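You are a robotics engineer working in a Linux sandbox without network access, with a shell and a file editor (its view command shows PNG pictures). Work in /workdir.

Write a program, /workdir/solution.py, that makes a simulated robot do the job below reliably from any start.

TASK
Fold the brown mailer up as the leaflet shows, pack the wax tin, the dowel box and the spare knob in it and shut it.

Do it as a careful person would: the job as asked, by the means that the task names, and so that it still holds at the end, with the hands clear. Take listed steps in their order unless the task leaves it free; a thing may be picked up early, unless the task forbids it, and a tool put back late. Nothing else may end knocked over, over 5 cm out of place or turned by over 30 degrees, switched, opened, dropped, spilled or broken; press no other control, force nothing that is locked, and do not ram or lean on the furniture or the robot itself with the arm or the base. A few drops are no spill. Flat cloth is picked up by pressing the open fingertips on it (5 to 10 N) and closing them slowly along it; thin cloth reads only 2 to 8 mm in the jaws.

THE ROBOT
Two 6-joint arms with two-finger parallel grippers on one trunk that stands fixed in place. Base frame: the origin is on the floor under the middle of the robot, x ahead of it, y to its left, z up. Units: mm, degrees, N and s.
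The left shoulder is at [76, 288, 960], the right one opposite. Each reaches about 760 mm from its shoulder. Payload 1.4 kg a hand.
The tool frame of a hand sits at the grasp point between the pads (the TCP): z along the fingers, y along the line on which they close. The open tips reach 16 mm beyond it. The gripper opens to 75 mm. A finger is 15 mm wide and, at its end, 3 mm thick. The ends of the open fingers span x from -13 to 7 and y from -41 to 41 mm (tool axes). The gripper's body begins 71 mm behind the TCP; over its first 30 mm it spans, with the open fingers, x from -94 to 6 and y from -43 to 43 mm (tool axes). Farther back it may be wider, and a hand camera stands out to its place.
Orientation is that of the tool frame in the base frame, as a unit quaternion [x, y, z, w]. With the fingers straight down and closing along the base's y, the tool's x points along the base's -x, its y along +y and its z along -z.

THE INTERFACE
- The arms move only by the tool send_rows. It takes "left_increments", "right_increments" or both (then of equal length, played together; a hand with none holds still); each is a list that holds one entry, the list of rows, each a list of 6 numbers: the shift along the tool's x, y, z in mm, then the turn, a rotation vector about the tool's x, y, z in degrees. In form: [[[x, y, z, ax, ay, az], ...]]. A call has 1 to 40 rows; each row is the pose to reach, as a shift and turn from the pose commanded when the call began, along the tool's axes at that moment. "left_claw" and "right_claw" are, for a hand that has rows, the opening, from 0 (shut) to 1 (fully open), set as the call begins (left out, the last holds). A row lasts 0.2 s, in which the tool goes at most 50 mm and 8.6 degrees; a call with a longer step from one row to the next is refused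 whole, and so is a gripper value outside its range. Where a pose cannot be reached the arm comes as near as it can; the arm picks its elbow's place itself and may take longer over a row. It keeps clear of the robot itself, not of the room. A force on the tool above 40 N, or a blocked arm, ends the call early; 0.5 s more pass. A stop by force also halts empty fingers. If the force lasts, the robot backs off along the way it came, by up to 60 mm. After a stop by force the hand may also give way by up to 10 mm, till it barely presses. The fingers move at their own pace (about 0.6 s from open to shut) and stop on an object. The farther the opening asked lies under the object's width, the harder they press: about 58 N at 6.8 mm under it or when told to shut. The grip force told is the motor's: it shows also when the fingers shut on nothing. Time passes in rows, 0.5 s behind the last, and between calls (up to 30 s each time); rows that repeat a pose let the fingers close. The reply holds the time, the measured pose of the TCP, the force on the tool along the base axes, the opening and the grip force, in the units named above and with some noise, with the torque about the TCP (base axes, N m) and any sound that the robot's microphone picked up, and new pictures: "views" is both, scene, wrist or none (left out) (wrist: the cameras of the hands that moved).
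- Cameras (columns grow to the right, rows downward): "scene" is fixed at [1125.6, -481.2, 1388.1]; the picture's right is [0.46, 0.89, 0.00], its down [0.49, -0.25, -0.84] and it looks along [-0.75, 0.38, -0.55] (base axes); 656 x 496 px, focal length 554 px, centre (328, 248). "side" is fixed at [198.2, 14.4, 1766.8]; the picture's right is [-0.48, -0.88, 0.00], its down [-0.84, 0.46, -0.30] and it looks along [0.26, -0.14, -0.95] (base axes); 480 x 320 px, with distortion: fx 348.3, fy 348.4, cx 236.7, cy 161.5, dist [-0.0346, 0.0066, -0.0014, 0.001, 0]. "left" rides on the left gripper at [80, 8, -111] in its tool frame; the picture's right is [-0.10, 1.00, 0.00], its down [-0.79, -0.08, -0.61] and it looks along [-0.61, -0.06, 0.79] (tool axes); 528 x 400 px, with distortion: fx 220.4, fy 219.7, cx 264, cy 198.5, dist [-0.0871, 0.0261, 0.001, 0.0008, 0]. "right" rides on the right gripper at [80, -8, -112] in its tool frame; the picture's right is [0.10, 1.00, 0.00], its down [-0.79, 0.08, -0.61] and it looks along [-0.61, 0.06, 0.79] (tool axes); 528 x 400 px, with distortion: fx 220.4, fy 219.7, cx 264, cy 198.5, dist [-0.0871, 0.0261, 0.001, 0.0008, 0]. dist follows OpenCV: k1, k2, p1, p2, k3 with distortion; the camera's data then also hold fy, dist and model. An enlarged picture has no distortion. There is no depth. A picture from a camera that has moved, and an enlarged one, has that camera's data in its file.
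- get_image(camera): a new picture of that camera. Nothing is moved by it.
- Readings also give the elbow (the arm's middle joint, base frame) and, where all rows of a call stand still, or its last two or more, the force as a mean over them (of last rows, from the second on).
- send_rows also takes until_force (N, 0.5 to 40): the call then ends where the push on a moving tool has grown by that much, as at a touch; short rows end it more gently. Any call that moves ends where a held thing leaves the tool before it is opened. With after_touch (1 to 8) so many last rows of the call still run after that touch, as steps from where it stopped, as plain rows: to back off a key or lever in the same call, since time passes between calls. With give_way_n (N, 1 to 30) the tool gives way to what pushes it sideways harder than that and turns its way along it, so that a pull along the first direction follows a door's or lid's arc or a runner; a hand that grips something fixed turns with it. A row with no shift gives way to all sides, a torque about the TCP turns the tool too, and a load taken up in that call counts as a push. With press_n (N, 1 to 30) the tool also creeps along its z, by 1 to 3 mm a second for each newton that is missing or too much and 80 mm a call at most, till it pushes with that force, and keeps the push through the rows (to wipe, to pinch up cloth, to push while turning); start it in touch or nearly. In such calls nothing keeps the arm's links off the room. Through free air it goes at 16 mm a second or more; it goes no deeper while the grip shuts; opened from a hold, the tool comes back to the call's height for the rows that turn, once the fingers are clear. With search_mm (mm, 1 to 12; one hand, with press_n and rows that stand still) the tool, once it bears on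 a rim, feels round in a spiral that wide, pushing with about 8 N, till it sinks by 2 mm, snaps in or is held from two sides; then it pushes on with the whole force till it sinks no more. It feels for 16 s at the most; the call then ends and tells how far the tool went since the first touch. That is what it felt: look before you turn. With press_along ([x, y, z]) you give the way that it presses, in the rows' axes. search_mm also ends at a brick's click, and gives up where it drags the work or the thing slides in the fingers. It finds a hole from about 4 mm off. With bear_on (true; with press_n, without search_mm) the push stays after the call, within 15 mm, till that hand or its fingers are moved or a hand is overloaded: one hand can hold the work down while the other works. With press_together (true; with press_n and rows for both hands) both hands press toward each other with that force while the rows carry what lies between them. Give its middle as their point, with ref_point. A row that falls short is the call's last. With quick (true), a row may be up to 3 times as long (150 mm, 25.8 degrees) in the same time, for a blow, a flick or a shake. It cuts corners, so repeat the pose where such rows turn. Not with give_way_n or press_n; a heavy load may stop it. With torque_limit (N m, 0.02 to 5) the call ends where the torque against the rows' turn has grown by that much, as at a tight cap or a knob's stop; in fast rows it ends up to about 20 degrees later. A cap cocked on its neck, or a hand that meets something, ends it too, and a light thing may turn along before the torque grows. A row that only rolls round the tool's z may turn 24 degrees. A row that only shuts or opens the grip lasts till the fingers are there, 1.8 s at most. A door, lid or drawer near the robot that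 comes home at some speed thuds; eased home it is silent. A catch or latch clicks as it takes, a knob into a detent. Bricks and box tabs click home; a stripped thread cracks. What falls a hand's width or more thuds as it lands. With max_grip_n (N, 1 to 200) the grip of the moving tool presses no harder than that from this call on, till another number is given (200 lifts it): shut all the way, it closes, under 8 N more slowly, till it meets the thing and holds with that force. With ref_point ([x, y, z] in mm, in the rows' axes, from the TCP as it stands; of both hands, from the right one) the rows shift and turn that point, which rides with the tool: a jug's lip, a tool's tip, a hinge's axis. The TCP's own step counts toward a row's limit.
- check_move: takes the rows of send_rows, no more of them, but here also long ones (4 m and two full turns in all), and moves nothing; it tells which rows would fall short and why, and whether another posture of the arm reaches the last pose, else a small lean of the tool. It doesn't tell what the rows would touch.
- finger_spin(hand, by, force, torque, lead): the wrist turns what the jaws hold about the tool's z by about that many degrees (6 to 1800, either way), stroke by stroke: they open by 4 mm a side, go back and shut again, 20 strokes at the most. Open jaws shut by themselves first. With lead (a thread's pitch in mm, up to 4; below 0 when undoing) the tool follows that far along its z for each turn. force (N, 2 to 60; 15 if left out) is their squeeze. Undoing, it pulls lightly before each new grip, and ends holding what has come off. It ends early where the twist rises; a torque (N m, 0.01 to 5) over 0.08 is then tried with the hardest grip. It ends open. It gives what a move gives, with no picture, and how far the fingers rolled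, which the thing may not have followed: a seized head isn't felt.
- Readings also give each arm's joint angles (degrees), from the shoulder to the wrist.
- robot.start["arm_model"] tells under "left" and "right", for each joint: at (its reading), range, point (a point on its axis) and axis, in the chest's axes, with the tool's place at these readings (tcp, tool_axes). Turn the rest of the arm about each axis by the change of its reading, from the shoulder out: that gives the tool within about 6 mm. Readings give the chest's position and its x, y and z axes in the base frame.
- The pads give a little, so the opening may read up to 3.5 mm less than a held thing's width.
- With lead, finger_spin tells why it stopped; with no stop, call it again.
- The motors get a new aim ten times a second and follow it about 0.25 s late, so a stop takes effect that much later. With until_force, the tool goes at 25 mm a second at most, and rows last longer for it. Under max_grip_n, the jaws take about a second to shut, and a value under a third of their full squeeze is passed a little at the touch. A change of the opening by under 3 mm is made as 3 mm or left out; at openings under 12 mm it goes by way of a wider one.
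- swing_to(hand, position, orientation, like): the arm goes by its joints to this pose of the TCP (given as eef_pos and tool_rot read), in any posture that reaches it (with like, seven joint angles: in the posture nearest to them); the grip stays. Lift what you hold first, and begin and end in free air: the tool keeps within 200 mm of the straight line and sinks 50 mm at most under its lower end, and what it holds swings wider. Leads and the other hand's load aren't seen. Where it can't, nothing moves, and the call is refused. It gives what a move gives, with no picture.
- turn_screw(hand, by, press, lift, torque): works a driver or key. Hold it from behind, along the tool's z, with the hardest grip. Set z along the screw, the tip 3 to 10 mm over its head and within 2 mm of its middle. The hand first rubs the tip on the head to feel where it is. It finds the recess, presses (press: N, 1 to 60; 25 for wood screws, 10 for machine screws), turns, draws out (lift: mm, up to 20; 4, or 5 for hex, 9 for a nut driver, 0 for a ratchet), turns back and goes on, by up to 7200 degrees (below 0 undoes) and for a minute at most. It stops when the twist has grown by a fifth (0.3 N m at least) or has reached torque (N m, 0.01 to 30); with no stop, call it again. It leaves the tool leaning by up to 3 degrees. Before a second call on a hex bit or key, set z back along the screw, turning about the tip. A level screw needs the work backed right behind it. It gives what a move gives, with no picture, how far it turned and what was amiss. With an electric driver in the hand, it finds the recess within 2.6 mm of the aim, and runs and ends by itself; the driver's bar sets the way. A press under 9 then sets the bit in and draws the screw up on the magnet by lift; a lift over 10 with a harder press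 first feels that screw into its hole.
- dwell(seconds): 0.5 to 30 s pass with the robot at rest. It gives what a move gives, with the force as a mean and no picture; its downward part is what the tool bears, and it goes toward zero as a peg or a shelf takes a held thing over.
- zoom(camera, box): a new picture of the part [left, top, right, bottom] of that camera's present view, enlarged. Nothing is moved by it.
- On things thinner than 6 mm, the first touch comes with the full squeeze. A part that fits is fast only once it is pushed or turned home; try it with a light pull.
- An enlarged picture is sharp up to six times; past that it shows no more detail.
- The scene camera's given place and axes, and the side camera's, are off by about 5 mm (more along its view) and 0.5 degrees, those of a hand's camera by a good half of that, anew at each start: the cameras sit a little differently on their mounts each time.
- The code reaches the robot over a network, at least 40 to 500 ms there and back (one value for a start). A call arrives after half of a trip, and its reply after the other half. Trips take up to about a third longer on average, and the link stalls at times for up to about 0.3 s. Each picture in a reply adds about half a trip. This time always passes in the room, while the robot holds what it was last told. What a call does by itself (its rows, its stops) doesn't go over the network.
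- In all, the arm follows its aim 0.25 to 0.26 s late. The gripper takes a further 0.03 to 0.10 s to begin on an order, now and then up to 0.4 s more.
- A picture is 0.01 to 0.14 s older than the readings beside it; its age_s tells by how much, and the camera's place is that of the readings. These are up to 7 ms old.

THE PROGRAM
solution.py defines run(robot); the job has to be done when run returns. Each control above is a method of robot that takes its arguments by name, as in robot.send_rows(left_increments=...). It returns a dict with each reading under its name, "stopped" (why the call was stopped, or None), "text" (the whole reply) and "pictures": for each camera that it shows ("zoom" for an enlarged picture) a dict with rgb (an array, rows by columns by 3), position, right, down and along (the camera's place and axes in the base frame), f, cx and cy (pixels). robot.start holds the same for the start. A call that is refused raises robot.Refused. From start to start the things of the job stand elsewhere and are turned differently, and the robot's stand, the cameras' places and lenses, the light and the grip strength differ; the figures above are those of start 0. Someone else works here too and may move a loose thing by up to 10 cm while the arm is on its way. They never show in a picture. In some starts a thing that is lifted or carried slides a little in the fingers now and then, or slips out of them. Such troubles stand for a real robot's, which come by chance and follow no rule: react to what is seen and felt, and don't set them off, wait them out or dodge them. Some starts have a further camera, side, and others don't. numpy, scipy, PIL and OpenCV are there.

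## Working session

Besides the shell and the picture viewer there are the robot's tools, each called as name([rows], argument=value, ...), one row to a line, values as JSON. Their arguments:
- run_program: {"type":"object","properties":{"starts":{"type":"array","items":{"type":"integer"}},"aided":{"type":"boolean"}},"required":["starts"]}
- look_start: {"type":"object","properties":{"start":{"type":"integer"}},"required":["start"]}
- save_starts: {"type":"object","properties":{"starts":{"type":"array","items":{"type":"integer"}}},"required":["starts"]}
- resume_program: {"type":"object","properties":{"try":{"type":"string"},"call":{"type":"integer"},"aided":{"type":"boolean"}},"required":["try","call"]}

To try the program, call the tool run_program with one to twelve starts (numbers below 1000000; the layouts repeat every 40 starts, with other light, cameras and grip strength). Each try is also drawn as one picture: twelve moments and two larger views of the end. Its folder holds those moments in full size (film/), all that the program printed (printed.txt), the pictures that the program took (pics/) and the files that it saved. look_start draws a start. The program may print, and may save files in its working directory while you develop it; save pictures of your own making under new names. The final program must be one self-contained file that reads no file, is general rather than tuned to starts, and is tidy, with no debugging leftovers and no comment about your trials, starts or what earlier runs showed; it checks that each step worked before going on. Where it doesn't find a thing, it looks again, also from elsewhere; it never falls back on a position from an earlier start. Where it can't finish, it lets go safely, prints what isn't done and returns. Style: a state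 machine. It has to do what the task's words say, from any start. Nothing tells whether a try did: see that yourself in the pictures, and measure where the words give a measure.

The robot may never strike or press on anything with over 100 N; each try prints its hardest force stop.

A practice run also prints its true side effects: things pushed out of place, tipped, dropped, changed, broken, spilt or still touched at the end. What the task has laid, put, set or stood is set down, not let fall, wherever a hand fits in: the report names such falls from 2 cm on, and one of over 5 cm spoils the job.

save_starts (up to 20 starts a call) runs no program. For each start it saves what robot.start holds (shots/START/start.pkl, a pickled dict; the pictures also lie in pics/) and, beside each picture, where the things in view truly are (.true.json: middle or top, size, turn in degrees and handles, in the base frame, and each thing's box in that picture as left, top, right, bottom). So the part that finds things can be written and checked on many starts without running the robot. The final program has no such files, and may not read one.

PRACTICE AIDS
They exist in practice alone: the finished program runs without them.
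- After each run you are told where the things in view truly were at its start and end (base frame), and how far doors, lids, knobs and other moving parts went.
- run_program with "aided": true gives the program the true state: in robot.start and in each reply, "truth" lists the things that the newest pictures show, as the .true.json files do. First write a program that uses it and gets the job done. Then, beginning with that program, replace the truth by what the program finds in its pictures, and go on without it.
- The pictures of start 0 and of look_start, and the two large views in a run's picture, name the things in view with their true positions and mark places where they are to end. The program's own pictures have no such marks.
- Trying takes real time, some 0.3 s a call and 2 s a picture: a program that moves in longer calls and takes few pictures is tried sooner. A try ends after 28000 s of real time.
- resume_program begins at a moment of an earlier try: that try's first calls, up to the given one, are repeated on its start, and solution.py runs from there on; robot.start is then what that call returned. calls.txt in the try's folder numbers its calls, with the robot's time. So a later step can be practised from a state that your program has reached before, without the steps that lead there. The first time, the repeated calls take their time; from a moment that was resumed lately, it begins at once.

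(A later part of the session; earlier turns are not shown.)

```bash
cd /workdir; cat src/30_steps.py
```

```text
# ------------------------------------------------------------------ folding

PRY_X = 30  # where along the front wall the first fold is made
HUB = (0, 46)  # the middle of the flat blank
SPOTS = [(side * x, y) for side in (1, -1) for x, y in (
    (180, 28), (180, -28), (124, 0), (115, 80), (115, -80), (55, -82), (60, 82), (105, 178), (45, 242), (60, 150),
    (60, 0))]
HOVER = 45  # the height from which fingertips come down on the flat blank
SETTING = 8  # seconds for which a crease is held, to take its set
HOLD_X, HOLD_LEAN = 56, 20  # where the helping hand holds the front wall, and how it leans
GRIP_DEPTH = 28  # how far from its crease the fingertips hold the front wall


def side_of(box, hand):
    """The sign of the mailer's x on this hand's side of the robot."""
    return 1 if box.axes[1, 0] * OUTWARD[hand] > 0 else -1


def bearing(side, degrees):
    """A bearing that is given for the mailer's +x side, mirrored to this side."""
    return degrees if side > 0 else 180 - degrees


def on_front(box, x, angle, side, lean=0, crease=(-56, .8), force=np.zeros(3), depth=GRIP_DEPTH):
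    """The hand in the plane of the front wall, when that stands at this angle."""
    return Aim(box.at(x, crease[0] - depth * cos(angle), crease[1] + depth * sin(angle)),
               box.hand(side * lean, angle - 90, bearing(side, 0)), force)


def take_front(rig, hand, box, x, angle, lean=0):
    """Pinches the front wall from above, sets it upright and tells how high it is held."""
    side = side_of(box, hand)
    for slant in (angle, (angle + 90) / 2, 90):
        astride = on_front(box, x, angle, side, lean, depth=GRIP_DEPTH + 2)
        astride = astride._replace(axes=on_front(box, x, slant, side, lean).axes)
        above = astride._replace(at=astride.at - 65 * astride.axes[:, 2])
        if rig.reaches(hand, [above, astride]) > 6 and (above.at - 180 * above.axes[:, 2])[0] > 190:
            break
    rig.swing(hand, above._replace(at=above.at + 15 * Z), 55)
    rig.go(hand, above, astride)
    rig.grip(hand, 0)
    rig.go(hand, on_front(box, x, 90, side, lean), on_front(box, x, 90, side, lean, force=8 * Z), hold=1)
    depth = box.local(rig.here(hand).at)[2] - .8
    rig.goal[hand] = on_front(box, x, 90, side, lean, depth=depth)
    return depth


def let_go(rig, hand, width=25):
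    """Opens the jaws and draws the fingers up and back."""
    if rig.goal[hand].force.any():
        rig.shift(hand, Z)
    rig.grip(hand, width, hold=2)
    rig.shift(hand, 65 * unit(Z - rig.goal[hand].axes[:, 2]))


def press_down(rig, hand, at, axes, width, force=14, height=90):
    rig.swing(hand, Aim(at + height * Z, axes), width)
    rig.go(hand, *[Aim(at + gap * Z, axes) for gap in (20, 9, 4, 0)], Aim(at, axes, force * Z))


def lift_off(rig, hand, height=90):
    rig.go(hand, rig.goal[hand]._replace(force=np.zeros(3)),
           rig.goal[hand]._replace(at=rig.goal[hand].at + height * Z, force=np.zeros(3)))


def drag(rig, places, touches, press=10):
    """Slides the flat blank through these places under a fingertip of each hand."""
    ways = {}
    for hand in sorted(touches, key=lambda hand: -places[0].at(*touches[hand][0])[1] * OUTWARD[hand]):
        spot, axes = touches[hand]
        points = [place.at(*spot, 1.6) for place in places]
        steps = np.diff(points, axis=0)
        ways[hand] = [Aim(point, axes, press * (Z - .55 * step / max(np.linalg.norm(step), 2)))
                      for point, step in zip(points[1:], steps)] + [Aim(points[-1], axes, press * Z)]
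        press_down(rig, hand, points[0], axes, 0, press, HOVER)
    rig.move(ways, step=15)
    rig.move({hand: [way[-1]._replace(force=np.zeros(3)), Aim(way[-1].at + HOVER * Z, way[-1].axes)]
              for hand, way in ways.items()})


# A fingertip on a spot of the blank, and the balls that hold its arm at some places of a slide.
Touch = namedtuple('Touch', 'spot axes middles radii')


def touch_at(rig, hand, spot, places, edge):
    """A way for the hand to stay on that spot of the blank through these places, or None."""
    track = np.array([place.at(*spot) for place in places])
    if track[:, 0].min() < max(edge + 18, 205) or (track[:, 1] * OUTWARD[hand]).min() < -160:
        return None
    for camera, lean in ((125, 0), (125, 15), (100, 10), (150, 22)):
        axes = leaning(camera * OUTWARD[hand], lean)
        postures, margin = rig.postures(hand, [Aim(at, axes) for at in (*track, *(track[[0, -1]] + HOVER * Z))])
        if margin > 9 and min(rig.room(hand, q, 0, rig.obstacles[rig.obstacles[:, 2] > TABLE + 15]).min()
                              for q in postures) > 12:
            middles, radii = zip(*[rig.arms[hand].balls(q, 0) for q in postures])
            return Touch(spot, axes, middles, radii[0])
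    return None


def plan_drag(rig, box, goal, edge, spots):
    """The longest slide toward the goal for which both hands find one of these spots on the blank."""
    turn = wrap(goal.yaw - box.yaw)
    for share in (1, .7, .5, .35, .2):
        swept = turn * share
        if abs(swept) > 70:
            continue
        hub = goal.at(*HUB)
        if abs(turn) > 30:
            hub[0] = edge + 110
        first = box.at(*HUB)
        places = between(box, placed(HUB, first + (hub - first) * min(1, 1.5 * share), box.yaw + 1.1 * swept), HUB)
        some = places[::max(1, len(places) // 3)] + places[-1:]
        left, right = ([touch for spot in spots if (touch := touch_at(rig, hand, spot, some, edge))] for hand in HANDS)
        pairs = [(np.linalg.norm(np.subtract(a.spot, b.spot)), a, b) for a in left for b in right
                 if all((cdist(*middles) - a.radii - b.radii[:, None]).min() > 25
                        for middles in zip(b.middles, a.middles))]
        apart, a, b = max(pairs, key=lambda pair: pair[0], default=(0, None, None))
        if apart > 250:
            return places, {LEFT: a[:2], RIGHT: b[:2]}
    raise Trouble('the hands find no hold on the blank')


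def between(start, end, spot=(0, 0)):
    """Places from start to end, over which that spot of the mailer goes straight."""
    turn, first, last = wrap(end.yaw - start.yaw), start.at(*spot), end.at(*spot)
    count = 2 + int(max(abs(turn) / 6, np.linalg.norm(last - first) / 15))
    return [placed(spot, first + (last - first) * share, start.yaw + turn * share)
            for share in np.linspace(0, 1, count)]


def placed(spot, at, yaw):
    """The place that has this spot of the mailer at that point."""
    return Place(*(at[:2] - (spin(yaw * Z) @ vec(*spot, 0))[:2]), yaw)


def span_front(rig, hand, box, lean, press, grip):
    """Stands one finger on the base and closes the other on the front wall's edge.

    Returns what gives the aims that lean the hand back about the standing finger.
    """
    side = side_of(box, hand)
    tilted = lambda lean: box.hand(0, lean, bearing(side, 0))
    press_down(rig, hand, box.at(side * PRY_X, -74, .8), tilted(lean), OPEN, press)
    rig.grip(hand, 0, force=grip, hold=5)
    inner = vec(0, -side * rig.width(hand) / 2, 16)
    pivot = rig.here(hand, inner).at * vec(1, 1, 0) + box.at(0, 0, 1.6) * Z
    return lambda lean, press=0, up=0: Aim(pivot + up * Z, tilted(lean), press * Z, inner)


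def pry_front(rig, hand, box, grip):
    """Levers the edge of the flat front wall up, till it slips off the finger."""
    leaned = span_front(rig, hand, box, -2, 24, grip)
    with suppress(Trouble):  # the jolt of that can stop the arm
        for lean in (0, 10, 17, 24, 31, 40):
            rig.go(hand, leaned(lean, 28), turn=4)
            if rig.width(hand) < 40:
                break
    rig.shift(hand, 12 * Z, width=OPEN)
    rig.go(hand, leaned(0, up=60))


def push_front_up(rig, hand, box):
    """Folds the half raised front wall over between the jaws, or levers it higher if it is too low for that."""
    leaned = span_front(rig, hand, box, 0, 21, 7)
    with suppress(Trouble):
        rig.go(hand, leaned(2, 24), leaned(25, 24), turn=4)
        if rig.width(hand) > 30:
            rig.go(hand, leaned(56, 24), turn=4, hold=4)
        else:
            rig.go(hand, leaned(38, 24), max_grip_n=16, width=0, turn=4, hold=4)
    if rig.width(hand) > 30:
        rig.shift(hand, 12 * Z, width=OPEN)
        rig.go(hand, leaned(0, up=80))
    else:
        tip, level = rig.here(hand), leaned(0).axes
        rig.go(hand, Aim(tip.at + 3 * Z, tip.axes), Aim(tip.at + 3 * Z, level))
        rig.go(hand, Aim(tip.at + box.along(0, -6, 20), level), width=45)
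        lift_off(rig, hand, 50)


def fold_back(rig, hand, box, depth):
    """Tips the base, by the held front wall, over the back wall and down again."""
    side, helper = side_of(box, hand), OTHER[hand]

    def tipped(base, wall, press=0., spring=0., away=0.):
        crease = 56 - away - 112 * cos(min(base, 130)), .8 + 112 * sin(base)
        return on_front(box, side * PRY_X, wall, side, crease=crease, depth=depth,
                        force=box.axes @ spin(-base * X) @ vec(0, -press, -spring))

    press_down(rig, helper, box.at(-side * 72, 94, 1.6), box.hand(-side * 38, 25, bearing(-side, 0)), 0, 14)
    rig.go(hand, tipped(15, 90, 0, 1), tipped(30, 90, 0, 1), tipped(45, 90, 1, 2), tipped(60, 90, 3, 3),
           tipped(75, 90, 5, 3), tipped(90, 93, 8, 3), tipped(107, 102, 10, 3))
    spring = 3
    for _ in range(2):
        spring += rig.insist(hand, box.along(0, sin(107), cos(107)))
        depth -= (rig.here(hand).at - rig.goal[hand].at) @ rig.goal[hand].axes[:, 2]
        rig.go(hand, tipped(107, 102, 10, spring))
    pin = rig.goal[helper]._replace(force=np.zeros(3))
    rig.go(helper, *[pin._replace(at=pin.at + box.along(-side * out, back, up))
                     for out, back, up in ((0, 0, 0), (10, 5, 20), (130, 30, 60), (250, 30, 120))])
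    rig.park(helper)
    for base, wall, press in ((118, 112, 8), (130, 120, 5), (140, 125, 3), (146, 127, 2)):
        rig.go(hand, tipped(base, wall, press, spring))
        spring += rig.insist(hand, box.along(0, sin(base), cos(base)))
    rig.dwell(2.5 * SETTING)
    rig.go(hand, *[tipped(base, wall, away=away) for base, wall, away in (
        (135, 125, 0), (120, 120, 10), (105, 112, 25), (90, 105, 45), (70, 105, 45), (50, 105, 45), (35, 105, 30),
        (18, 105, 12), (0, 110, 0), (0, 90, 0))])


def carry(rig, hand, box, to):
    """Slides the mailer by the held front wall toward another place, and tells where it has got to."""
    aim = rig.goal[hand]
    at, axes = box.local(aim.at) + 2.5 * Z, box.axes.T @ aim.axes
    rig.go(hand, *[Aim(place.at(*at), place.axes @ axes) for place in between(box, to)[1:]])
    return placed(at[:2], rig.here(hand).at, to.yaw)


def pin_side(rig, hand, box):
    """Holds the flat side panel on this hand's side down."""
    side = side_of(box, hand)
    press_down(rig, hand, box.at(side * 168, -3, 1.6), box.hand(side * 35, 0, bearing(side, 0)), OPEN, 18)


def crease_front(rig, hand, box, angle, peak=149):
    """Pushes the front wall well over, so that it springs back to upright."""
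    side = side_of(box, hand)
    inward = lambda wall: box.along(0, sin(wall), cos(wall))

    def outside(wall, push=0.):
        return Aim(box.at(side * 26, -56 - 38 * cos(wall), .8 + 38 * sin(wall)) - 4.5 * inward(wall),
                   box.hand(side * 18, np.interp(wall, (50, 110), (-22, -5)), bearing(side, 0)), -push * inward(wall))

    way = [outside(wall, np.interp(wall, (angle, angle + 50), (0, 4.5))) for wall in np.linspace(angle, peak, 10)]
    start = way[0]._replace(at=way[0].at + box.along(0, -26))
    rig.swing(hand, start._replace(at=start.at + 70 * Z), 0)
    rig.go(hand, start, *way)
    for _ in range(2):
        rig.insist(hand, inward(peak))
    rig.dwell(SETTING)
    rig.go(hand, outside(130), outside(110), outside(90), outside(75), outside(75)._replace(at=outside(75).at + 70 * Z))


def fold_ear(rig, hand, box, end, wall):
    """Hooks a finger behind the ear at this end (+1 is the back) and pushes it well round.

    At the back the jaws stand open, which keeps the hand's body in front of the lid's wing.
    """
    side = side_of(box, hand)
    width, forward = (60, 10) if end > 0 else (0, 0)

    def behind(angle, reach=39, gap=3, height=23):
        crease = 56 + height * cos(wall) / sin(wall)
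        at = box.at(side * (93.4 + reach * cos(angle) + gap * sin(angle)),
                    end * (crease - reach * sin(angle) + gap * cos(angle)), height)
        axes = box.hand(side * np.interp(angle, (20, 90), (48, 43)), -forward, bearing(side, 0))
        return Aim(at, axes, point=vec(0, -side * width / 2, 16))

    hook = behind(0, 37, 15)
    beside = hook._replace(at=hook.at + box.along(side * 40, 0, 5))
    rig.swing(hand, beside._replace(at=beside.at + box.along(side * 10, -end * 10, 45)), width)
    rig.go(hand, beside, hook, *[behind(angle) for angle in np.linspace(10, 152, 10)])
    rig.dwell(SETTING)
    rig.go(hand, *[behind(angle) for angle in (125, 105, 85, 65)],
           behind(65)._replace(at=behind(65).at + box.along(side * 60, 0, 30)))


def hold_front(rig, hand, box, angle):
    """Takes the front wall near this hand's end of it, out of the other hand's way."""
    return take_front(rig, hand, box, side_of(box, hand) * HOLD_X, angle, HOLD_LEAN)


def holding(box, hand, depth, angle):
    side = side_of(box, hand)
    return on_front(box, side * HOLD_X, angle, side, HOLD_LEAN, depth=depth)


def hold_back_upright(rig, hand, box, wall):
    """Pinches the back ear on this hand's side and turns the back wall upright by it."""
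    side, crease = side_of(box, hand), box.at(0, 56, .8)

    def turned(aim, by):
        turn = spin(box.along(by, 0))
        return Aim(crease + turn @ (aim.at - crease), turn @ aim.axes)

    astride = lambda y, z: turned(Aim(box.at(side * 93.4, y, z), box.hand(0, -44, bearing(side, -90))), wall - 90)
    rig.swing(hand, astride(0, 95), 40)
    rig.go(hand, astride(12, 62), astride(28, 24), hold=1)
    rig.grip(hand, 0)
    held = rig.here(hand)
    rig.go(hand, *[turned(held, by) for by in np.linspace(0, 88.5 - wall, 4)], hold=1)


def on_side(box, hand, y=-5, z=91, press=0):
    """The hand astride the side wall or above it, with the lowest corner of its fingertips at y, z."""
    side = side_of(box, hand)
    return Aim(box.at(side * 93.4, y, z), box.hand(0, -38, bearing(side, -90)), press * Z, vec(6, 0, 16))


def hold_side(rig, hand, box):
    """Stands the fingertips on the base and clamps both ears, or the finished wall, on this hand's side."""
    astride = partial(on_side, box, hand)
    rig.swing(hand, astride(), 44)
    rig.go(hand, astride(0, 60), astride(8, 22))
    rig.go(hand, astride(8, 9), astride(8, 4), astride(8, 1.6), astride(8, 1.6, 4), width=16, hold=2)
    rig.grip(hand, 0)
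    rig.go(hand, astride(8, 1.6, 8))


def at_side(box, hand, x, z, outward, offset, forward=34):
    """The hand at the side wall, leaning outward, with the point that lies so far toward its inner finger at x, z."""
    side = side_of(box, hand)
    return Aim(box.at(side * x, -14, z), box.hand(side * outward, -forward, bearing(side, -90)),
               point=vec(0, side * offset, 16))


def raise_side(rig, hand, box):
    """The other hand tips the mailer, and this one gets under the flat side panel and pushes it up and over."""
    side, helper, tip = side_of(box, hand), OTHER[hand], partial(at_side, box, hand)
    level = rig.goal[helper]
    edge, roll = box.at(-side * 95.7, 0), spin(box.along(0, -side * 24))
    rig.swing(hand, tip(235, 110, 62, 0, 10), 0)
    rig.go(helper, level._replace(at=edge + roll @ (level.at - edge), axes=roll @ level.axes))
    rig.go(hand, tip(225, 50, 65, 0, 10), tip(152, 44, 65, 0, 12))
    rig.move({hand: [tip(134, 42, 60, 0, 20)], helper: [level]})
    rig.go(hand, tip(122, 48, 50, 0, 28), tip(112, 56, 40, 0))
    rig.go(hand, tip(108, 64, 35, 15), tip(101, 76, 30, 15), width=30)
    rig.go(hand, tip(87, 78, 27, 15), tip(76, 70, 25, 15), tip(71, 57, 22, 15), step=12)


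def raise_side_again(rig, hand, box):
    """One finger pushes the half rolled side wall upright, and the other creases its top and presses it inward."""
    side, tip = side_of(box, hand), partial(at_side, box, hand)

    def on_top(z, press=0):
        return Aim(box.at(side * 90.5, -28, z), tip(0, 0, 52, 0, 18).axes, press * box.along(side * .15, 0, 1),
                   vec(0, side * 16, 2))

    rig.swing(hand, tip(190, 90, 55, -23, 20), 46)
    rig.go(hand, tip(175, 30, 55, -23, 20), tip(130, 30, 55, -23, 26), tip(100, 37, 52, -23, 26), step=15)
    rig.go(hand, on_top(72), on_top(57), width=32, step=6)
    rig.go(hand, on_top(56, 27), hold=4)
    rig.go(hand, on_top(58), on_top(66), step=6)
    rig.go(hand, tip(71, 57, 22, 15), width=30, step=6, turn=4)


def latch_side(rig, hand, box):
    """Presses the inner wall down and pinches it home, easing the pinch till both tabs are heard to go in."""
    tip, clicks, hold = partial(at_side, box, hand), rig.clicks, rig.goal[OTHER[hand]]
    rig.go(hand, tip(70, 42, 10, 15), tip(70, 24, 0, 15), tip(74, 12, 0, 15), tip(79, 12, 0, 15), step=10)
    try:
        rig.go(hand, tip(93, 12, 0, 0), width=0, step=4, hold=4, max_grip_n=100)
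    except Trouble:  # the jolt of the jaws can stop the hands, which then lose their push
        rig.move({hand: [tip(93, 12, 0, 0)], OTHER[hand]: [hold]}, {hand: 0}, step=4, hold=3)
    for grip in (12, 8, 5):
        if rig.clicks < clicks + 2:
            rig.go(hand, tip(93, 10, 0, 0)._replace(force=16 * Z), width=0, hold=4, max_grip_n=grip)
    let_go(rig, hand)


# ------------------------------------------------------------------ packing

LOW, OVER_WALLS = 34, 78  # the heights at which things are carried
ACROSS = {TIN: 52, DOWELS: 38, KNOB: 34}  # the width by which each thing is gripped
BERTHS = {KNOB: (-2, -22, 20), TIN: (-36, 13, 35), DOWELS: (43, -2, 29)}  # x, y and the hand's lean


# A way to hold a thing: the hand, the bearing of its camera, its lean and the thing's width in its jaws.
Grasp = namedtuple('Grasp', 'hand camera lean across')


def body(name, place):
    """Points on the rim of the thing's top."""
    rim = grid((-30, -15, 0, 15, 30), (-19, 0, 19)) if name == DOWELS else rings(ACROSS[name] / 2)
    return np.array([place.at(x, y, 20) for x, y in rim])


def over(at, grasp, height):
    return Aim(vec(*at[:2], TABLE + height), leaning(grasp.camera, grasp.lean))


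def before(at, grasp):
    """From where the hand comes down on a thing."""
    aim = over(at, grasp, LOW)
    return aim._replace(at=aim.at - 55 * aim.axes[:, 2])


def close_view(at, grasp):
    """From where the hand looks at a thing before taking it: just above it, unless that view is too flat."""
    return viewpoint(at + 10 * Z, 235, leaning(grasp.camera, 34)) if grasp.lean > 36 else over(at, grasp, LOW - 4)


def ease(rig, at, grasp, obstacles):
    """How freely the hand gets at a thing in this way: the least of its margins, in degrees and mm."""
    postures, margin = rig.postures(grasp.hand, [over(at, grasp, 6), over(at, grasp, LOW), before(at, grasp)])
    if margin < 3:
        return margin - 100
    middles, radii = rig.arms[grasp.hand].balls(postures[0], OPEN)
    above = (middles[:, 2] - radii)[len(FINGER_BALLS) * 2:].min() - TABLE
    return min(margin, above, *[rig.room(grasp.hand, q, OPEN, obstacles).min() + 5 for q in postures], 25)


def best_grasp(rig, name, place, obstacles, leans, endwise=False):
    """The easiest way to take the thing with one of these leans, the first of them preferred, and its ease."""
    hand = LEFT if place.origin[1] > 0 else RIGHT
    if name == DOWELS:
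        ways = [(place.yaw + turn, 60 if turn % 180 else 38) for turn in range(0, 360, 90 if endwise else 180)]
    else:
        ways = [(camera * OUTWARD[hand], ACROSS[name]) for camera in range(45, 230, 15)]
    grasps = [Grasp(hand, camera, lean, across) for camera, across in ways for lean in leans]
    eases = [ease(rig, place.origin, grasp, obstacles) for grasp in grasps]
    best = np.argmax([value - abs(grasp.lean - leans[0]) / 8 - abs(wrap(grasp.camera - 150 * OUTWARD[hand])) / 30
                      for grasp, value in zip(grasps, eases)])
    return grasps[best], eases[best]


def pick_up(rig, at, grasp):
    """Takes the thing under the hand and lifts it."""
    rig.go(grasp.hand, over(at, grasp, LOW - 6), over(at, grasp, 6), step=15)
    rig.grip(grasp.hand, 0, 14, hold=5)
    if abs(rig.width(grasp.hand) + 1 - grasp.across) > 7:
        raise Trouble('the jaws missed the thing')
    rig.loaded.add(grasp.hand)
    rig.go(grasp.hand, over(at, grasp, LOW))


def set_down(rig, at, grasp):
    """Lowers the held thing onto the point under it, lets go and rises again."""
    hand, floor = grasp.hand, at[2] - TABLE
    above = over(at, grasp, rig.goal[hand].at[2] - TABLE)
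    if rig.width(hand) < grasp.across - 12:
        raise Trouble('the thing has slipped out of the jaws')
    rig.go(hand, above, over(at, grasp, floor + 13), over(at, grasp, floor + 5))
    rig.loaded.discard(hand)
    rig.grip(hand, grasp.across + 8, hold=2)
    rig.go(hand, above)


# ------------------------------------------------------------------ shutting

def on_lid(box, tilt, x, along, inward=0.):
    """A point beside the lid, which is that far on its way from upright to shut."""
    return box.at(x, 55.5 - along * sin(tilt) - inward * cos(tilt), 54.9 + along * cos(tilt) - inward * sin(tilt))


def on_tuck(box, hand, tilt, lean, press=0., shear=0., reach=26, x=45):
    """The hand astride the tuck flap, which leans forward by that much."""
    side = side_of(box, hand)
    return Aim(on_lid(box, tilt, side * x, 109.5) + box.along(0, -reach * sin(lean), reach * cos(lean)),
               box.axes @ spin(lean * X) @ spin(side * 34 * Y) @ upright(bearing(side, 0)),
               box.along(0, -press * sin(tilt) - shear * cos(tilt), press * cos(tilt) - shear * sin(tilt)))


def take_tuck(rig, hand, box, lid, tilt=0):
    """Pinches the tuck flap and holds the mailer down by it, with the lid upright."""
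    lean = max(lid, 0)
    rig.swing(hand, on_tuck(box, hand, lid, lean + 12, reach=45, x=150), 60)
    rig.go(hand, on_tuck(box, hand, lid, lean + 5, reach=35, x=100), on_tuck(box, hand, lid, lean))
    rig.grip(hand, 0)
    rig.go(hand, on_tuck(box, hand, tilt, tilt, 4))


def leave_tuck(rig, hand, box):
    rig.go(hand, on_tuck(box, hand, 0, 0), width=40, hold=2)
    rig.go(hand, on_tuck(box, hand, 0, 5, reach=35, x=100), on_tuck(box, hand, 0, 15, reach=45, x=170))


def fold_wing(rig, hand, box, peak=150):
    """Pushes the wing on this hand's side well round, so that it springs back to square."""
    side, helper = side_of(box, hand), OTHER[hand]

    def behind(angle, reach=33, gap=3, push=0.):
        at = on_lid(box, 0, side * (87.4 + reach * cos(angle) + gap * sin(angle)), 76,
                    reach * sin(angle) - gap * cos(angle))
        heading = np.interp(angle, (60, 150), (0, 30))
        return Aim(at, box.axes @ spin(-side * heading * Z) @ spin(side * 60 * Y) @ upright(bearing(side, 0)),
                   push * box.along(side * sin(angle), cos(angle)))

    rig.swing(hand, behind(0, 95, 22), 0)
    held = rig.goal[helper]
    way = [behind(angle, push=min(3, 1 + angle / 60)) for angle in np.linspace(10, peak, 10)]
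    rig.go(hand, behind(0, 33, 22))
    rig.move({hand: way, helper: [held._replace(force=held.force - aim.force) for aim in way]}, step=15)
    rig.dwell(SETTING)
    rig.move({hand: [behind(angle) for angle in (130, 110, 90, 70)] + [behind(70, 33, 60)], helper: [held]})


def crease_tuck(rig, hand, box):
    """Turns the held tuck flap forward, and then the lid a little."""
    helper = OTHER[hand]
    take_front(rig, helper, box, side_of(box, helper) * 62, 88, 32)
    rig.go(helper, rig.goal[helper]._replace(force=6 * Z))
    rig.go(hand, *[on_tuck(box, hand, -.62 * lean, lean, 0, .5 + lean / 60) for lean in np.linspace(12, 74, 7)])
    rig.dwell(SETTING)
    rig.go(hand, *[on_tuck(box, hand, tilt, lean) for tilt, lean in ((-25, 70), (-8, 64), (10, 64), (2, 66))])
    rig.go(hand, width=30, hold=2)
    rig.shift(hand, box.along(side_of(box, hand) * 110, -10, 5))
    let_go(rig, helper)


def tuck_in(rig, hand, box, lid, tuck):
    """Draws the lid down with one finger on it and one on its flap, which goes in behind the front wall.

    The other hand stands behind the mailer and keeps it from sliding off.
    """
    side, helper, width = side_of(box, hand), OTHER[hand], 50

    def astride(tilt, angle, gap=1., drag=0., reach=30, x=18):
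        at = on_lid(box, tilt, side * x, 109.5 + reach * cos(angle) + gap * sin(angle),
                    reach * sin(angle) - gap * cos(angle))
        push = max(0, angle - tuck + 8) / 18 * (gap < 5)
        return Aim(at, box.hand(side * 35, min(0, 50 - tilt), bearing(side, 0)),
                   box.axes @ spin((tilt + angle) * X) @ vec(0, push, -drag), vec(5, side * width / 2, 16))

    def on_top(tilt, along, lean, opening=width, press=2.):
        return Aim(on_lid(box, tilt, side * 18, along, -1), box.hand(side * 35, -lean, bearing(side, 0)), press * Z,
                   vec(5, -side * opening / 2, 16))

    def backing(x, y, z, force=np.zeros(3)):
        return Aim(box.at(-side * x, y, z), box.hand(-side * 52, 20 if x < 100 else 8, bearing(-side, 0)), force)

    rig.swing(hand, astride(lid, tuck, 30, x=170), width)
    rig.go(hand, astride(lid, tuck, 25), astride(lid, tuck),
           *[astride(tilt, tuck + tilt / 5) for tilt in np.linspace(lid + 8, 47, 4)], step=15)
    rig.swing(helper, backing(150, 80, 72), 0)
    rig.go(helper, backing(40, 72, 60), backing(12, 68, 44), backing(12, 59, 44))
    way = [astride(tilt, angle, drag=drag) for tilt, angle, drag in (
        (47, 85, .2), (48, 98, .5), (50, 108, .8), (53, 114, 1), (60, 114, 1.3), (67, 114, 1.3), (74, 112, 1.3))]
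    for part in (way[:2], way[2:4], way[4:]):
        rig.move({hand: part, helper: [backing(12, 59, 44, -aim.force * vec(1, 1, 0)) for aim in part]}, step=8, hold=1)
    rig.move({hand: [on_top(77, 62, 14), on_top(81, 62, 3)], helper: [backing(12, 60, 44)]}, step=8, turn=4)
    rig.go(helper, backing(12, 66, 44), backing(150, 80, 72))
    rig.go(hand, on_top(83, 76, 0, OPEN), on_top(90, 78, 0, OPEN), on_top(90, 78, 0, OPEN, 12), width=OPEN, step=8)
    rig.dwell(3)
    lift_off(rig, hand)
```

```bash
cd /workdir; cat src/40_job.py
```

```text
# ------------------------------------------------------------------ the job

MIDDLE = vec(390, 20, 770)  # of the room in which the mailer is worked on
FOLDING = Place(385, 0, -90)  # where the mailer stands from the ears on, with its front toward the robot
PLEASING = .35  # the least agreement between the mailer and the pictures


class Stuck(Exception):
    """The job cannot go on."""


def lookout(hand, variant=0):
    """From where a hand's camera looks at the mailer."""
    camera, lean, distance = ((118, 28, 465), (152, 24, 440), (97, 34, 410))[variant]
    return viewpoint(MIDDLE, distance, leaning(camera * OUTWARD[hand], lean))


def astray(box, goal, distance, turn):
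    return np.linalg.norm(box.origin - goal.origin) > distance or abs(wrap(box.yaw - goal.yaw)) > turn


class Job:
    """The state machine. A state that finds its goal met names the next one; else it works, looks and stays."""

    def __init__(self, robot):
        self.rig = Rig(robot)
        self.eyes, self.mailer = Eyes(self.rig), Mailer()
        self.edge = None  # the x of the table's near edge
        self.leaflet = np.zeros((0, 3))
        self.fixes = []  # what the pictures of the flat blank tell of the cameras
        self.sights, self.table_sights = [], []  # the newest pictures of the mailer, and of the table
        self.things, self.packed = {}, []  # where the things on the table are, and those in the mailer
        self.unsure = {}  # the creases that have been worked on since the last look, and the range of each
        self.taken = None  # the grasp of the thing that is carried, and where it was taken
        self.clicks = Counter()  # how many tabs have been heard to go in on each hand's side
        self.shunned = []  # the spots of the blank at which the last slide failed
        self.tries = Counter()

    def run(self):
        state = self.survey
        try:
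            while state:
                try:
                    state = state()
                except (Trouble, self.rig.robot.Refused) as trouble:
                    print(f'In "{state.__name__}": {trouble}.')
                    self.recover()
            print('The mailer is folded, packed and shut.')
        except Stuck as stuck:
            self.free_hands()
            print(f'Not done: could not {stuck}; the mailer is not packed and shut.')

    def attempt(self, what, tries, creases=()):
        """Counts a try at something. The creases that it moves are given with their lowest, likely and highest angle."""
        self.tries[what] += 1
        if self.tries[what] > tries:
            raise Stuck(what)
        self.unsure.update(creases)
        return self.tries[what]

    # ---- looking

    def glance(self, hands, reach=35):
        """Follows the mailer in new pictures, from these hands as they are and from the fixed cameras."""
        mailer = copy.deepcopy(self.mailer)
        for crease, (_, likely, _) in self.unsure.items():
            mailer[crease] = likely
        points = np.r_[mailer.points(), self.mailer.points()]
        self.sights = [self.eyes.take_close(camera, points) for camera in (*hands, *self.eyes.stands)]
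        return self.accept(mailer, reach)

    def peek(self, hands):
        """A glance in the middle of a step, when the mailer cannot have gone far."""
        box = self.mailer.box
        if not self.glance(hands, 20) or astray(self.mailer.box, box, 25, 12):
            raise Trouble('the mailer is not where it was')

    def accept(self, mailer, reach):
        spans = {crease: (low, high) for crease, (low, _, high) in self.unsure.items()}
        if track(mailer, self.sights, reach, spans) < PLEASING:
            return False
        self.mailer, self.unsure = mailer, {}
        self.note_obstacles()
        return True

    def look(self, reach=35):
        """Takes the hands away and finds the mailer, from elsewhere and on the whole table if need be."""
        self.rig.swing_apart({hand: lookout(hand) for hand in HANDS})
        if self.glance(HANDS, reach):
            return
        for variant in range(3):
            self.rig.swing_apart({hand: lookout(hand, variant) for hand in HANDS})
            self.sights = [self.eyes.take(camera) for camera in (*HANDS, *self.eyes.stands)]
            mailer = copy.deepcopy(self.mailer)
            for crease, angles in self.unsure.items():
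                mailer[crease] = angles[(1, 0, 2)[variant]]
            find_anywhere(mailer, self.sights, SLACK)
            if self.accept(mailer, 30):
                return
        raise Stuck('find the mailer')

    def look_for_things(self):
        """Finds the things that aren't packed yet, looking from further places until all are seen."""
        missing, sights = [name for name in BERTHS if name not in self.packed and name not in self.things], []
        for x, y, lean in ((400, 340, 16), (600, 300, 24), (420, 120, 18), (420, 500, 22)):
            if not missing:
                break
            self.rig.swing_apart({hand: viewpoint(vec(x, y * OUTWARD[hand], TABLE), 410, leaning(
                165 * OUTWARD[hand], lean)) for hand in HANDS})
            sights += [self.eyes.take(camera) for camera in (*HANDS, *(() if sights else self.eyes.stands))]
            found = {name: find_thing(name, sights) for name in missing}
            self.things.update({name: place for name, place in found.items() if place})
            missing = [name for name in missing if name not in self.things]
            self.table_sights = sights
        if missing:
            raise Stuck(f'find the {missing[0]}')
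        self.note_obstacles()

    def note_obstacles(self, but=None):
        self.rig.obstacles = np.concatenate(
            [self.mailer.points(), self.leaflet] + [body(name, place) for name, place in self.things.items() if name != but])

    # ---- getting out of trouble

    def free_hands(self):
        """Puts a carried thing back, opens the jaws and draws the hands away, the working one first."""
        rig = self.rig
        steps = []
        if self.taken and rig.loaded:
            grasp, at = self.taken
            steps += [lambda: rig.swing(grasp.hand, over(at, grasp, LOW)), lambda: set_down(rig, at, grasp)]
        steps += [partial(self.release, hand) for hand in sorted(HANDS, key=lambda hand: hand not in rig.busy)]
        for step in steps + [lambda: rig.swing_apart({hand: lookout(hand) for hand in HANDS})]:
            with suppress(Trouble, rig.robot.Refused):
                step()
        self.taken = None

    def release(self, hand):
        rig = self.rig
        rig.loaded.discard(hand)
        rig.goal[hand] = rig.here(hand)
        if rig.goal[hand].at[2] < TABLE + 230:
            rig.grip(hand, min(OPEN, rig.width(hand) + 18), hold=2)
            rig.shift(hand, 25 * Z - 55 * rig.goal[hand].axes[:, 2])

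    def recover(self):
        while True:
            self.attempt('keep the arms from being stopped', 20)
            self.free_hands()
            with suppress(Trouble, self.rig.robot.Refused):
                return self.look(60) if self.edge else None

    # ---- getting ready

    def survey(self):
        """Finds the flat blank with cameras that are not yet calibrated."""
        turn, self.edge = self.attempt('find the blank', 5), None
        if turn == 1:
            sights = [self.eyes.develop(camera, picture) for camera, picture in self.rig.robot.start['pictures'].items()]
        else:
            self.rig.swing_apart({hand: lookout(hand, turn % 3) for hand in HANDS})
            sights = [self.eyes.take(camera) for camera in (*HANDS, *self.eyes.stands)]
        stands = [sight for sight in sights if sight.camera not in HANDS]
        find_anywhere(self.mailer, sights if turn > 2 else stands, ROUGH_SLACK if turn > 2 else STAND_DOUBT[18:])
        fixes = [self.eyes.fix(self.mailer, sight, 9 * (sight.camera in HANDS)) for sight in sights]
        self.leaflet = find_leaflet(sights)
        self.sights = [sight for sight, fix in zip(sights, fixes) if fix]
        self.fixes = [fix for fix in fixes if fix]
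        return self.calibrate if len(self.fixes) > 1 else self.survey

    def calibrate(self):
        """Looks at the blank from many postures of each arm, which tells where the hands truly are."""
        rig, eyes, fixes = self.rig, self.eyes, self.fixes
        self.attempt('calibrate the arms', 3)
        eyes.adjust(self.mailer, fixes)
        self.note_obstacles()

        def add(camera):
            sight = eyes.take(camera)
            fix = eyes.fix(self.mailer, sight, 9 if sum(fix.mount.camera == camera for fix in fixes) < 3 else 3)
            if fix:
                fixes.append(fix)
                self.sights.append(sight)
                eyes.adjust(self.mailer, fixes)

        for hand in HANDS:
            rig.park(OTHER[hand])
            for aim in tour(rig, hand, self.mailer.box.at(*HUB)) + [lookout(hand)]:
                rig.swing(hand, aim, OPEN, hold=2)
                add(hand)
        rig.swing_apart({hand: lookout(hand) for hand in HANDS})
        for camera in (*HANDS, *eyes.stands):
            add(camera)
        good = Counter(fix.mount.camera for fix, miss in zip(fixes, eyes.adjust(self.mailer, fixes)) if miss < 6)
        if min(good[hand] for hand in HANDS) < 12 or sum(good.values()) < .85 * len(fixes):
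            return self.survey
        eyes.stands = [camera for camera in eyes.stands if good[camera]]
        self.edge, self.leaflet = find_edge(self.sights), find_leaflet(self.sights[-12:])
        return self.clear

    def prying_place(self):
        """Where the blank lies while its long walls are raised, with its front away from the robot."""
        return Place(max(410, self.edge + 120), 110, 100)

    def out_of_the_way(self, at, name):
        """By how much a thing at this point clears the room that the blank and the hands need."""
        hubs = [place.at(*HUB) for place in between(self.mailer.box, self.prying_place(), HUB)]
        hubs += [vec(self.edge + 110, hub[1], TABLE) for hub in hubs] + [vec(380, 150, TABLE)]
        return min(cdist([at], hubs).min() - 250 - ACROSS[name] / 2, abs(at[1]) - 405)

    def clear(self):
        """Sets the three things aside, where the blank does not sweep them and they can be taken later."""
        self.look_for_things()
        for name, place in self.things.items():
            self.note_obstacles(but=name)
            if self.out_of_the_way(place.origin, name) < 0 or self.packing_grasp(name, place)[1] < 12:
                self.attempt(f'set the {name} aside', 4)
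                self.set_aside(name)
                return self.clear
        self.look()
        return self.align

    # ---- moving the things

    def packing_grasp(self, name, place):
        return best_grasp(self.rig, name, place, self.rig.obstacles, [BERTHS[name][2]])

    def fetch(self, name, choose):
        """Looks at the thing from close by, and picks it up with the grasp that choose gives for its place."""
        rig = self.rig
        self.note_obstacles(but=name)
        place = self.things.pop(name)
        for _ in range(3):
            grasp, ease = choose(name, place)
            if ease < 3:
                raise Trouble(f'no hand gets at the {name}')
            rig.swing(grasp.hand, before(place.origin, grasp), OPEN)
            rig.go(grasp.hand, close_view(place.origin, grasp), hold=2)
            seen = find_thing(name, [self.eyes.take(grasp.hand)], place.origin)
            if seen is None:
                raise Trouble(f'the {name} is not where it was')
            if not astray(seen, place, 12, 10):
                grasp = grasp._replace(camera=grasp.camera + wrap(seen.yaw - place.yaw))
                self.taken = grasp, seen.origin
                pick_up(rig, seen.origin, grasp)
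                return grasp, seen
            place = seen
        raise Trouble(f'the {name} does not stay put')

    def free_spot(self, name, hand):
        """A place on the bare table, out of the way and apart from the other things."""
        others = [place.origin for other, place in self.things.items() if other != name] + [vec(0, 0, 0)]
        rim = np.c_[rings(25, 60), np.zeros(24)]

        def merit(at):
            bare = np.max([sample(bare_table(sight), sight.project(at + rim)) for sight in self.table_sights], 0)
            return (min(self.out_of_the_way(at, name), 15) + min(cdist([at], others).min() - 112, 0)
                    - 100 * (bare < .5).mean() - np.linalg.norm(at[:2] - (400, 430 * OUTWARD[hand])) / 15)

        xs = np.arange(max(330, self.edge + 70), 560, 20)
        return max(grid(xs, OUTWARD[hand] * np.arange(415, 500, 15), [TABLE]), key=merit)

    def set_aside(self, name):
        rig = self.rig
        grasp, place = self.fetch(name, lambda name, place: best_grasp(
            rig, name, place, rig.obstacles, (22, 10, 0, 30, 38, 45, -12, -24), endwise=True))
        spot = self.free_spot(name, grasp.hand)
        turned = lambda camera: Place(*spot[:2], place.yaw + camera - grasp.camera if name == DOWELS else 0)

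        def merit(camera):
            later = self.packing_grasp(name, turned(camera))[1] if name == DOWELS else np.inf
            return min(ease(rig, spot, grasp._replace(camera=camera), rig.obstacles), later) - abs(
                wrap(camera - grasp.camera)) / 60

        camera = max(np.arange(45, 230, 15) * OUTWARD[grasp.hand], key=merit)
        rig.swing(grasp.hand, over(spot, grasp._replace(camera=camera), LOW))
        set_down(rig, spot, grasp._replace(camera=camera))
        self.things[name], self.taken = turned(camera), None

    # ---- folding

    def align(self):
        """Slides and turns the flat blank to where its front wall can be lifted."""
        goal = self.prying_place()
        if not astray(self.mailer.box, goal, 25, 7):
            return self.raise_front
        self.attempt('turn the blank', 20)
        spots, self.shunned = [spot for spot in SPOTS if spot not in self.shunned], []
        places, touches = plan_drag(self.rig, self.mailer.box, goal, self.edge, spots)
        self.shunned = [spot for spot, _ in touches.values()]
        drag(self.rig, places, touches)
        self.mailer.box, self.shunned = places[-1], []
        self.look(70)
        return self.align

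    def raise_front(self):
        """Gives the flat front wall its first bend, and then folds it up."""
        box, front = self.mailer.box, self.mailer[FRONT]
        if front > 45:
            return self.raise_back
        if astray(box, self.prying_place(), 85, 18) or box.at(*HUB)[0] < self.edge + 25:
            return self.align
        if front < 14:
            turn = self.attempt('lift the front wall', 14, {FRONT: (0, 12, 50)})
            pry_front(self.rig, LEFT, box, 14 if turn % 2 else 17)
        else:
            self.attempt('raise the front wall', 8, {FRONT: (0, 62 if front > 22 else 28, 100)})
            push_front_up(self.rig, LEFT, box)
        self.look()
        return self.raise_front

    def raise_back(self):
        """Folds the back wall and, in the same grip, turns the mailer most of the way round."""
        if self.mailer[BACK] > 45:
            return self.turn
        rig, box = self.rig, self.mailer.box
        self.attempt('raise the back wall', 3, {FRONT: (10, 42, 100), BACK: (0, 75, 100)})
        depth = take_front(rig, LEFT, box, PRY_X, self.mailer[FRONT])
        self.mailer.box = box = carry(rig, LEFT, box, Place(max(420, self.edge + 120), 110, 100))
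        fold_back(rig, LEFT, box, depth)
        self.mailer.box = carry(rig, LEFT, box, Place(max(365, self.edge + 70), 170, -105))
        let_go(rig, LEFT, OPEN)
        self.look()
        return self.raise_back

    def turn(self):
        """Brings the mailer to the middle, with its front toward the robot."""
        if not astray(self.mailer.box, FOLDING, 25, 8):
            return self.square_front
        self.bring_back()
        return self.turn

    def bring_back(self):
        box, front = self.mailer.box, self.mailer[FRONT]
        self.attempt('bring the mailer to the middle', 6, {FRONT: (front - 25, front, 100)})
        hand = LEFT if box.origin[1] > -30 else RIGHT
        take_front(self.rig, hand, box, side_of(box, hand) * PRY_X, front)
        self.mailer.box = carry(self.rig, hand, box, FOLDING)
        let_go(self.rig, hand, OPEN)
        self.look()

    def square_front(self):
        if self.mailer[FRONT] > 82:
            return self.ears
        box = self.mailer.box
        self.attempt('fold the front wall upright', 3, {FRONT: (20, 88, 110)})
        pin_side(self.rig, RIGHT, box)
        crease_front(self.rig, LEFT, box, self.mailer[FRONT])
        lift_off(self.rig, RIGHT)
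        self.look()
        return self.square_front

    def ears(self):
        rig, box = self.rig, self.mailer.box
        for hand in HANDS:
            side = side_of(box, hand)
            ears = [(end, (ear, side)) for end, ear in ((1, BACK_EAR), (-1, FRONT_EAR)) if self.mailer[ear, side] < 80]
            if ears:
                self.attempt(f'fold the {hand} ears', 3,
                             {FRONT: (60, 88, 100), **{ear: (-20, 91, 130) for _, ear in ears}})
                depth = hold_front(rig, OTHER[hand], box, self.mailer[FRONT])
                rig.go(OTHER[hand], holding(box, OTHER[hand], depth, 80))
                for end, _ in ears:
                    fold_ear(rig, hand, box, end, self.mailer[BACK] if end > 0 else 80)
                rig.go(OTHER[hand], holding(box, OTHER[hand], depth, 91))
                let_go(rig, OTHER[hand], 40)
                self.look()
                return self.ears
        return self.sides

    def clamp_ears(self, hand):
        """Has the other hand clamp its ears while this one keeps the back wall upright, as the roll needs it."""
        rig, box, helper = self.rig, self.mailer.box, OTHER[hand]
        flat = self.mailer[OUTER, side_of(box, hand)] < 30
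        self.attempt('hold the back wall upright', 8, {BACK: (68, 88.5, 95)})
        if flat:
            hold_back_upright(rig, hand, box, self.mailer[BACK])
        else:
            take_tuck(rig, hand, box, self.tilt(), -1)
        rig.swing(helper, on_side(box, helper), 44, hold=2)
        self.peek([helper])
        box = self.mailer.box
        hold_side(rig, helper, box)
        self.unsure[BACK] = (76, 88.5, 95)
        if flat:
            let_go(rig, hand, 40)
        else:
            leave_tuck(rig, hand, box)
        rig.swing(hand, lookout(hand), hold=2)
        self.peek([hand])
        if not -4 < self.tilt() < 1.3:
            raise Trouble('the back wall is not held upright')

    def rolled(self, hand):
        """Whether the side wall stands by itself and its tabs were heard to go in, or it has withstood three tries."""
        return self.mailer[OUTER, side_of(self.mailer.box, hand)] > 82 and (
            self.clicks[hand] > 0 or self.tries[f'roll the {hand} side wall in'] > 2)

    def sides(self):
        """Rolls the side walls in, till their tabs have clicked and they stand by themselves."""
        rig, box = self.rig, self.mailer.box
        for hand in (RIGHT, LEFT):
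            side, what = side_of(box, hand), f'roll the {hand} side wall in'
            if self.rolled(hand):
                self.mailer[TOP, side], self.mailer[INNER, side] = 87, 92
                continue
            if self.rolled(OTHER[hand]):
                hold_side(rig, OTHER[hand], box)
            else:
                self.clamp_ears(hand)
            self.attempt(what, 5, {(OUTER, side): (0, 89.5, 95), (INNER, side): (-90, 92, 100),
                                   FRONT: (75, 89, 93), BACK: (65, 88, 93)})
            clicks = rig.clicks
            try:
                (raise_side if self.mailer[OUTER, side] < 30 else raise_side_again)(rig, hand, self.mailer.box)
                self.mailer[TOP, side] = 87
                latch_side(rig, hand, self.mailer.box)
                let_go(rig, OTHER[hand])
            finally:
                self.clicks[hand] += rig.clicks - clicks
            self.look()
            return self.sides
        return self.pack

    # ---- packing and shutting

    def pack(self):
        name = next((name for name in BERTHS if name not in self.packed), None)
        if astray(self.mailer.box, FOLDING, *((35, 12) if name else (25, 6))):
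            self.bring_back()
            return self.pack
        if name is None:
            return self.wings
        self.look_for_things()
        self.attempt(f'pack the {name}', 6)
        self.note_obstacles(but=name)
        if self.packing_grasp(name, self.things[name])[1] < 6:
            self.set_aside(name)
            return self.pack
        rig, (x, y, _) = self.rig, BERTHS[name]
        grasp, _ = self.fetch(name, self.packing_grasp)
        box, hand = self.mailer.box, grasp.hand
        grasp = grasp._replace(camera=box.yaw - 90)
        rig.swing(hand, over(box.at(side_of(box, hand) * 200, y), grasp, LOW))
        rig.go(hand, over(box.at(side_of(box, hand) * 160, y), grasp, OVER_WALLS), over(box.at(x, y), grasp, OVER_WALLS),
               hold=2)
        self.peek([hand])
        set_down(rig, self.mailer.box.at(x, y, 1.6), grasp._replace(camera=self.mailer.box.yaw - 90))
        self.taken = None
        self.look()
        place = find_thing(name, self.sights, self.mailer.box.at(x, y), 60)
        if place and (abs(self.mailer.box.local(place.origin)[:2]) < (80, 45)).all():
            self.packed.append(name)
        return self.pack

    def tilt(self):
        """How far the lid is on its way from upright to shut."""
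        return self.mailer[BACK] + self.mailer[LID] - 90

    def wings(self):
        rig, box = self.rig, self.mailer.box
        for hand in (RIGHT, LEFT):
            wing = WING, side_of(box, hand)
            if self.mailer[wing] < 88:
                self.attempt(f'fold the {hand} wing', 3, {LID: (-25, 0, 25), wing: (0, 95, 130)})
                take_tuck(rig, OTHER[hand], box, self.tilt())
                fold_wing(rig, hand, box)
                leave_tuck(rig, OTHER[hand], box)
                self.look()
                return self.wings
        return self.tuck

    def tuck(self):
        if self.mailer[TUCK] > 50:
            return self.shut
        box = self.mailer.box
        self.attempt('fold the tuck flap', 3, {LID: (-35, -5, 25), TUCK: (-10, 66, 110)})
        take_tuck(self.rig, RIGHT, box, self.tilt())
        crease_tuck(self.rig, RIGHT, box)
        self.look()
        return self.tuck

    def shut(self):
        if self.tilt() > 85 and self.mailer[TUCK] > 80:
            return None
        if self.tilt() < 20 and astray(self.mailer.box, FOLDING, 22, 8):
            self.bring_back()
            return self.shut
        self.attempt('shut the lid', 4, {LID: (-20, 90, 92), TUCK: (40, 89, 125)})
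        tuck_in(self.rig, RIGHT, self.mailer.box, self.tilt(), self.mailer[TUCK])
        self.look()
        return self.shut


def run(robot):
    Job(robot).run()
```

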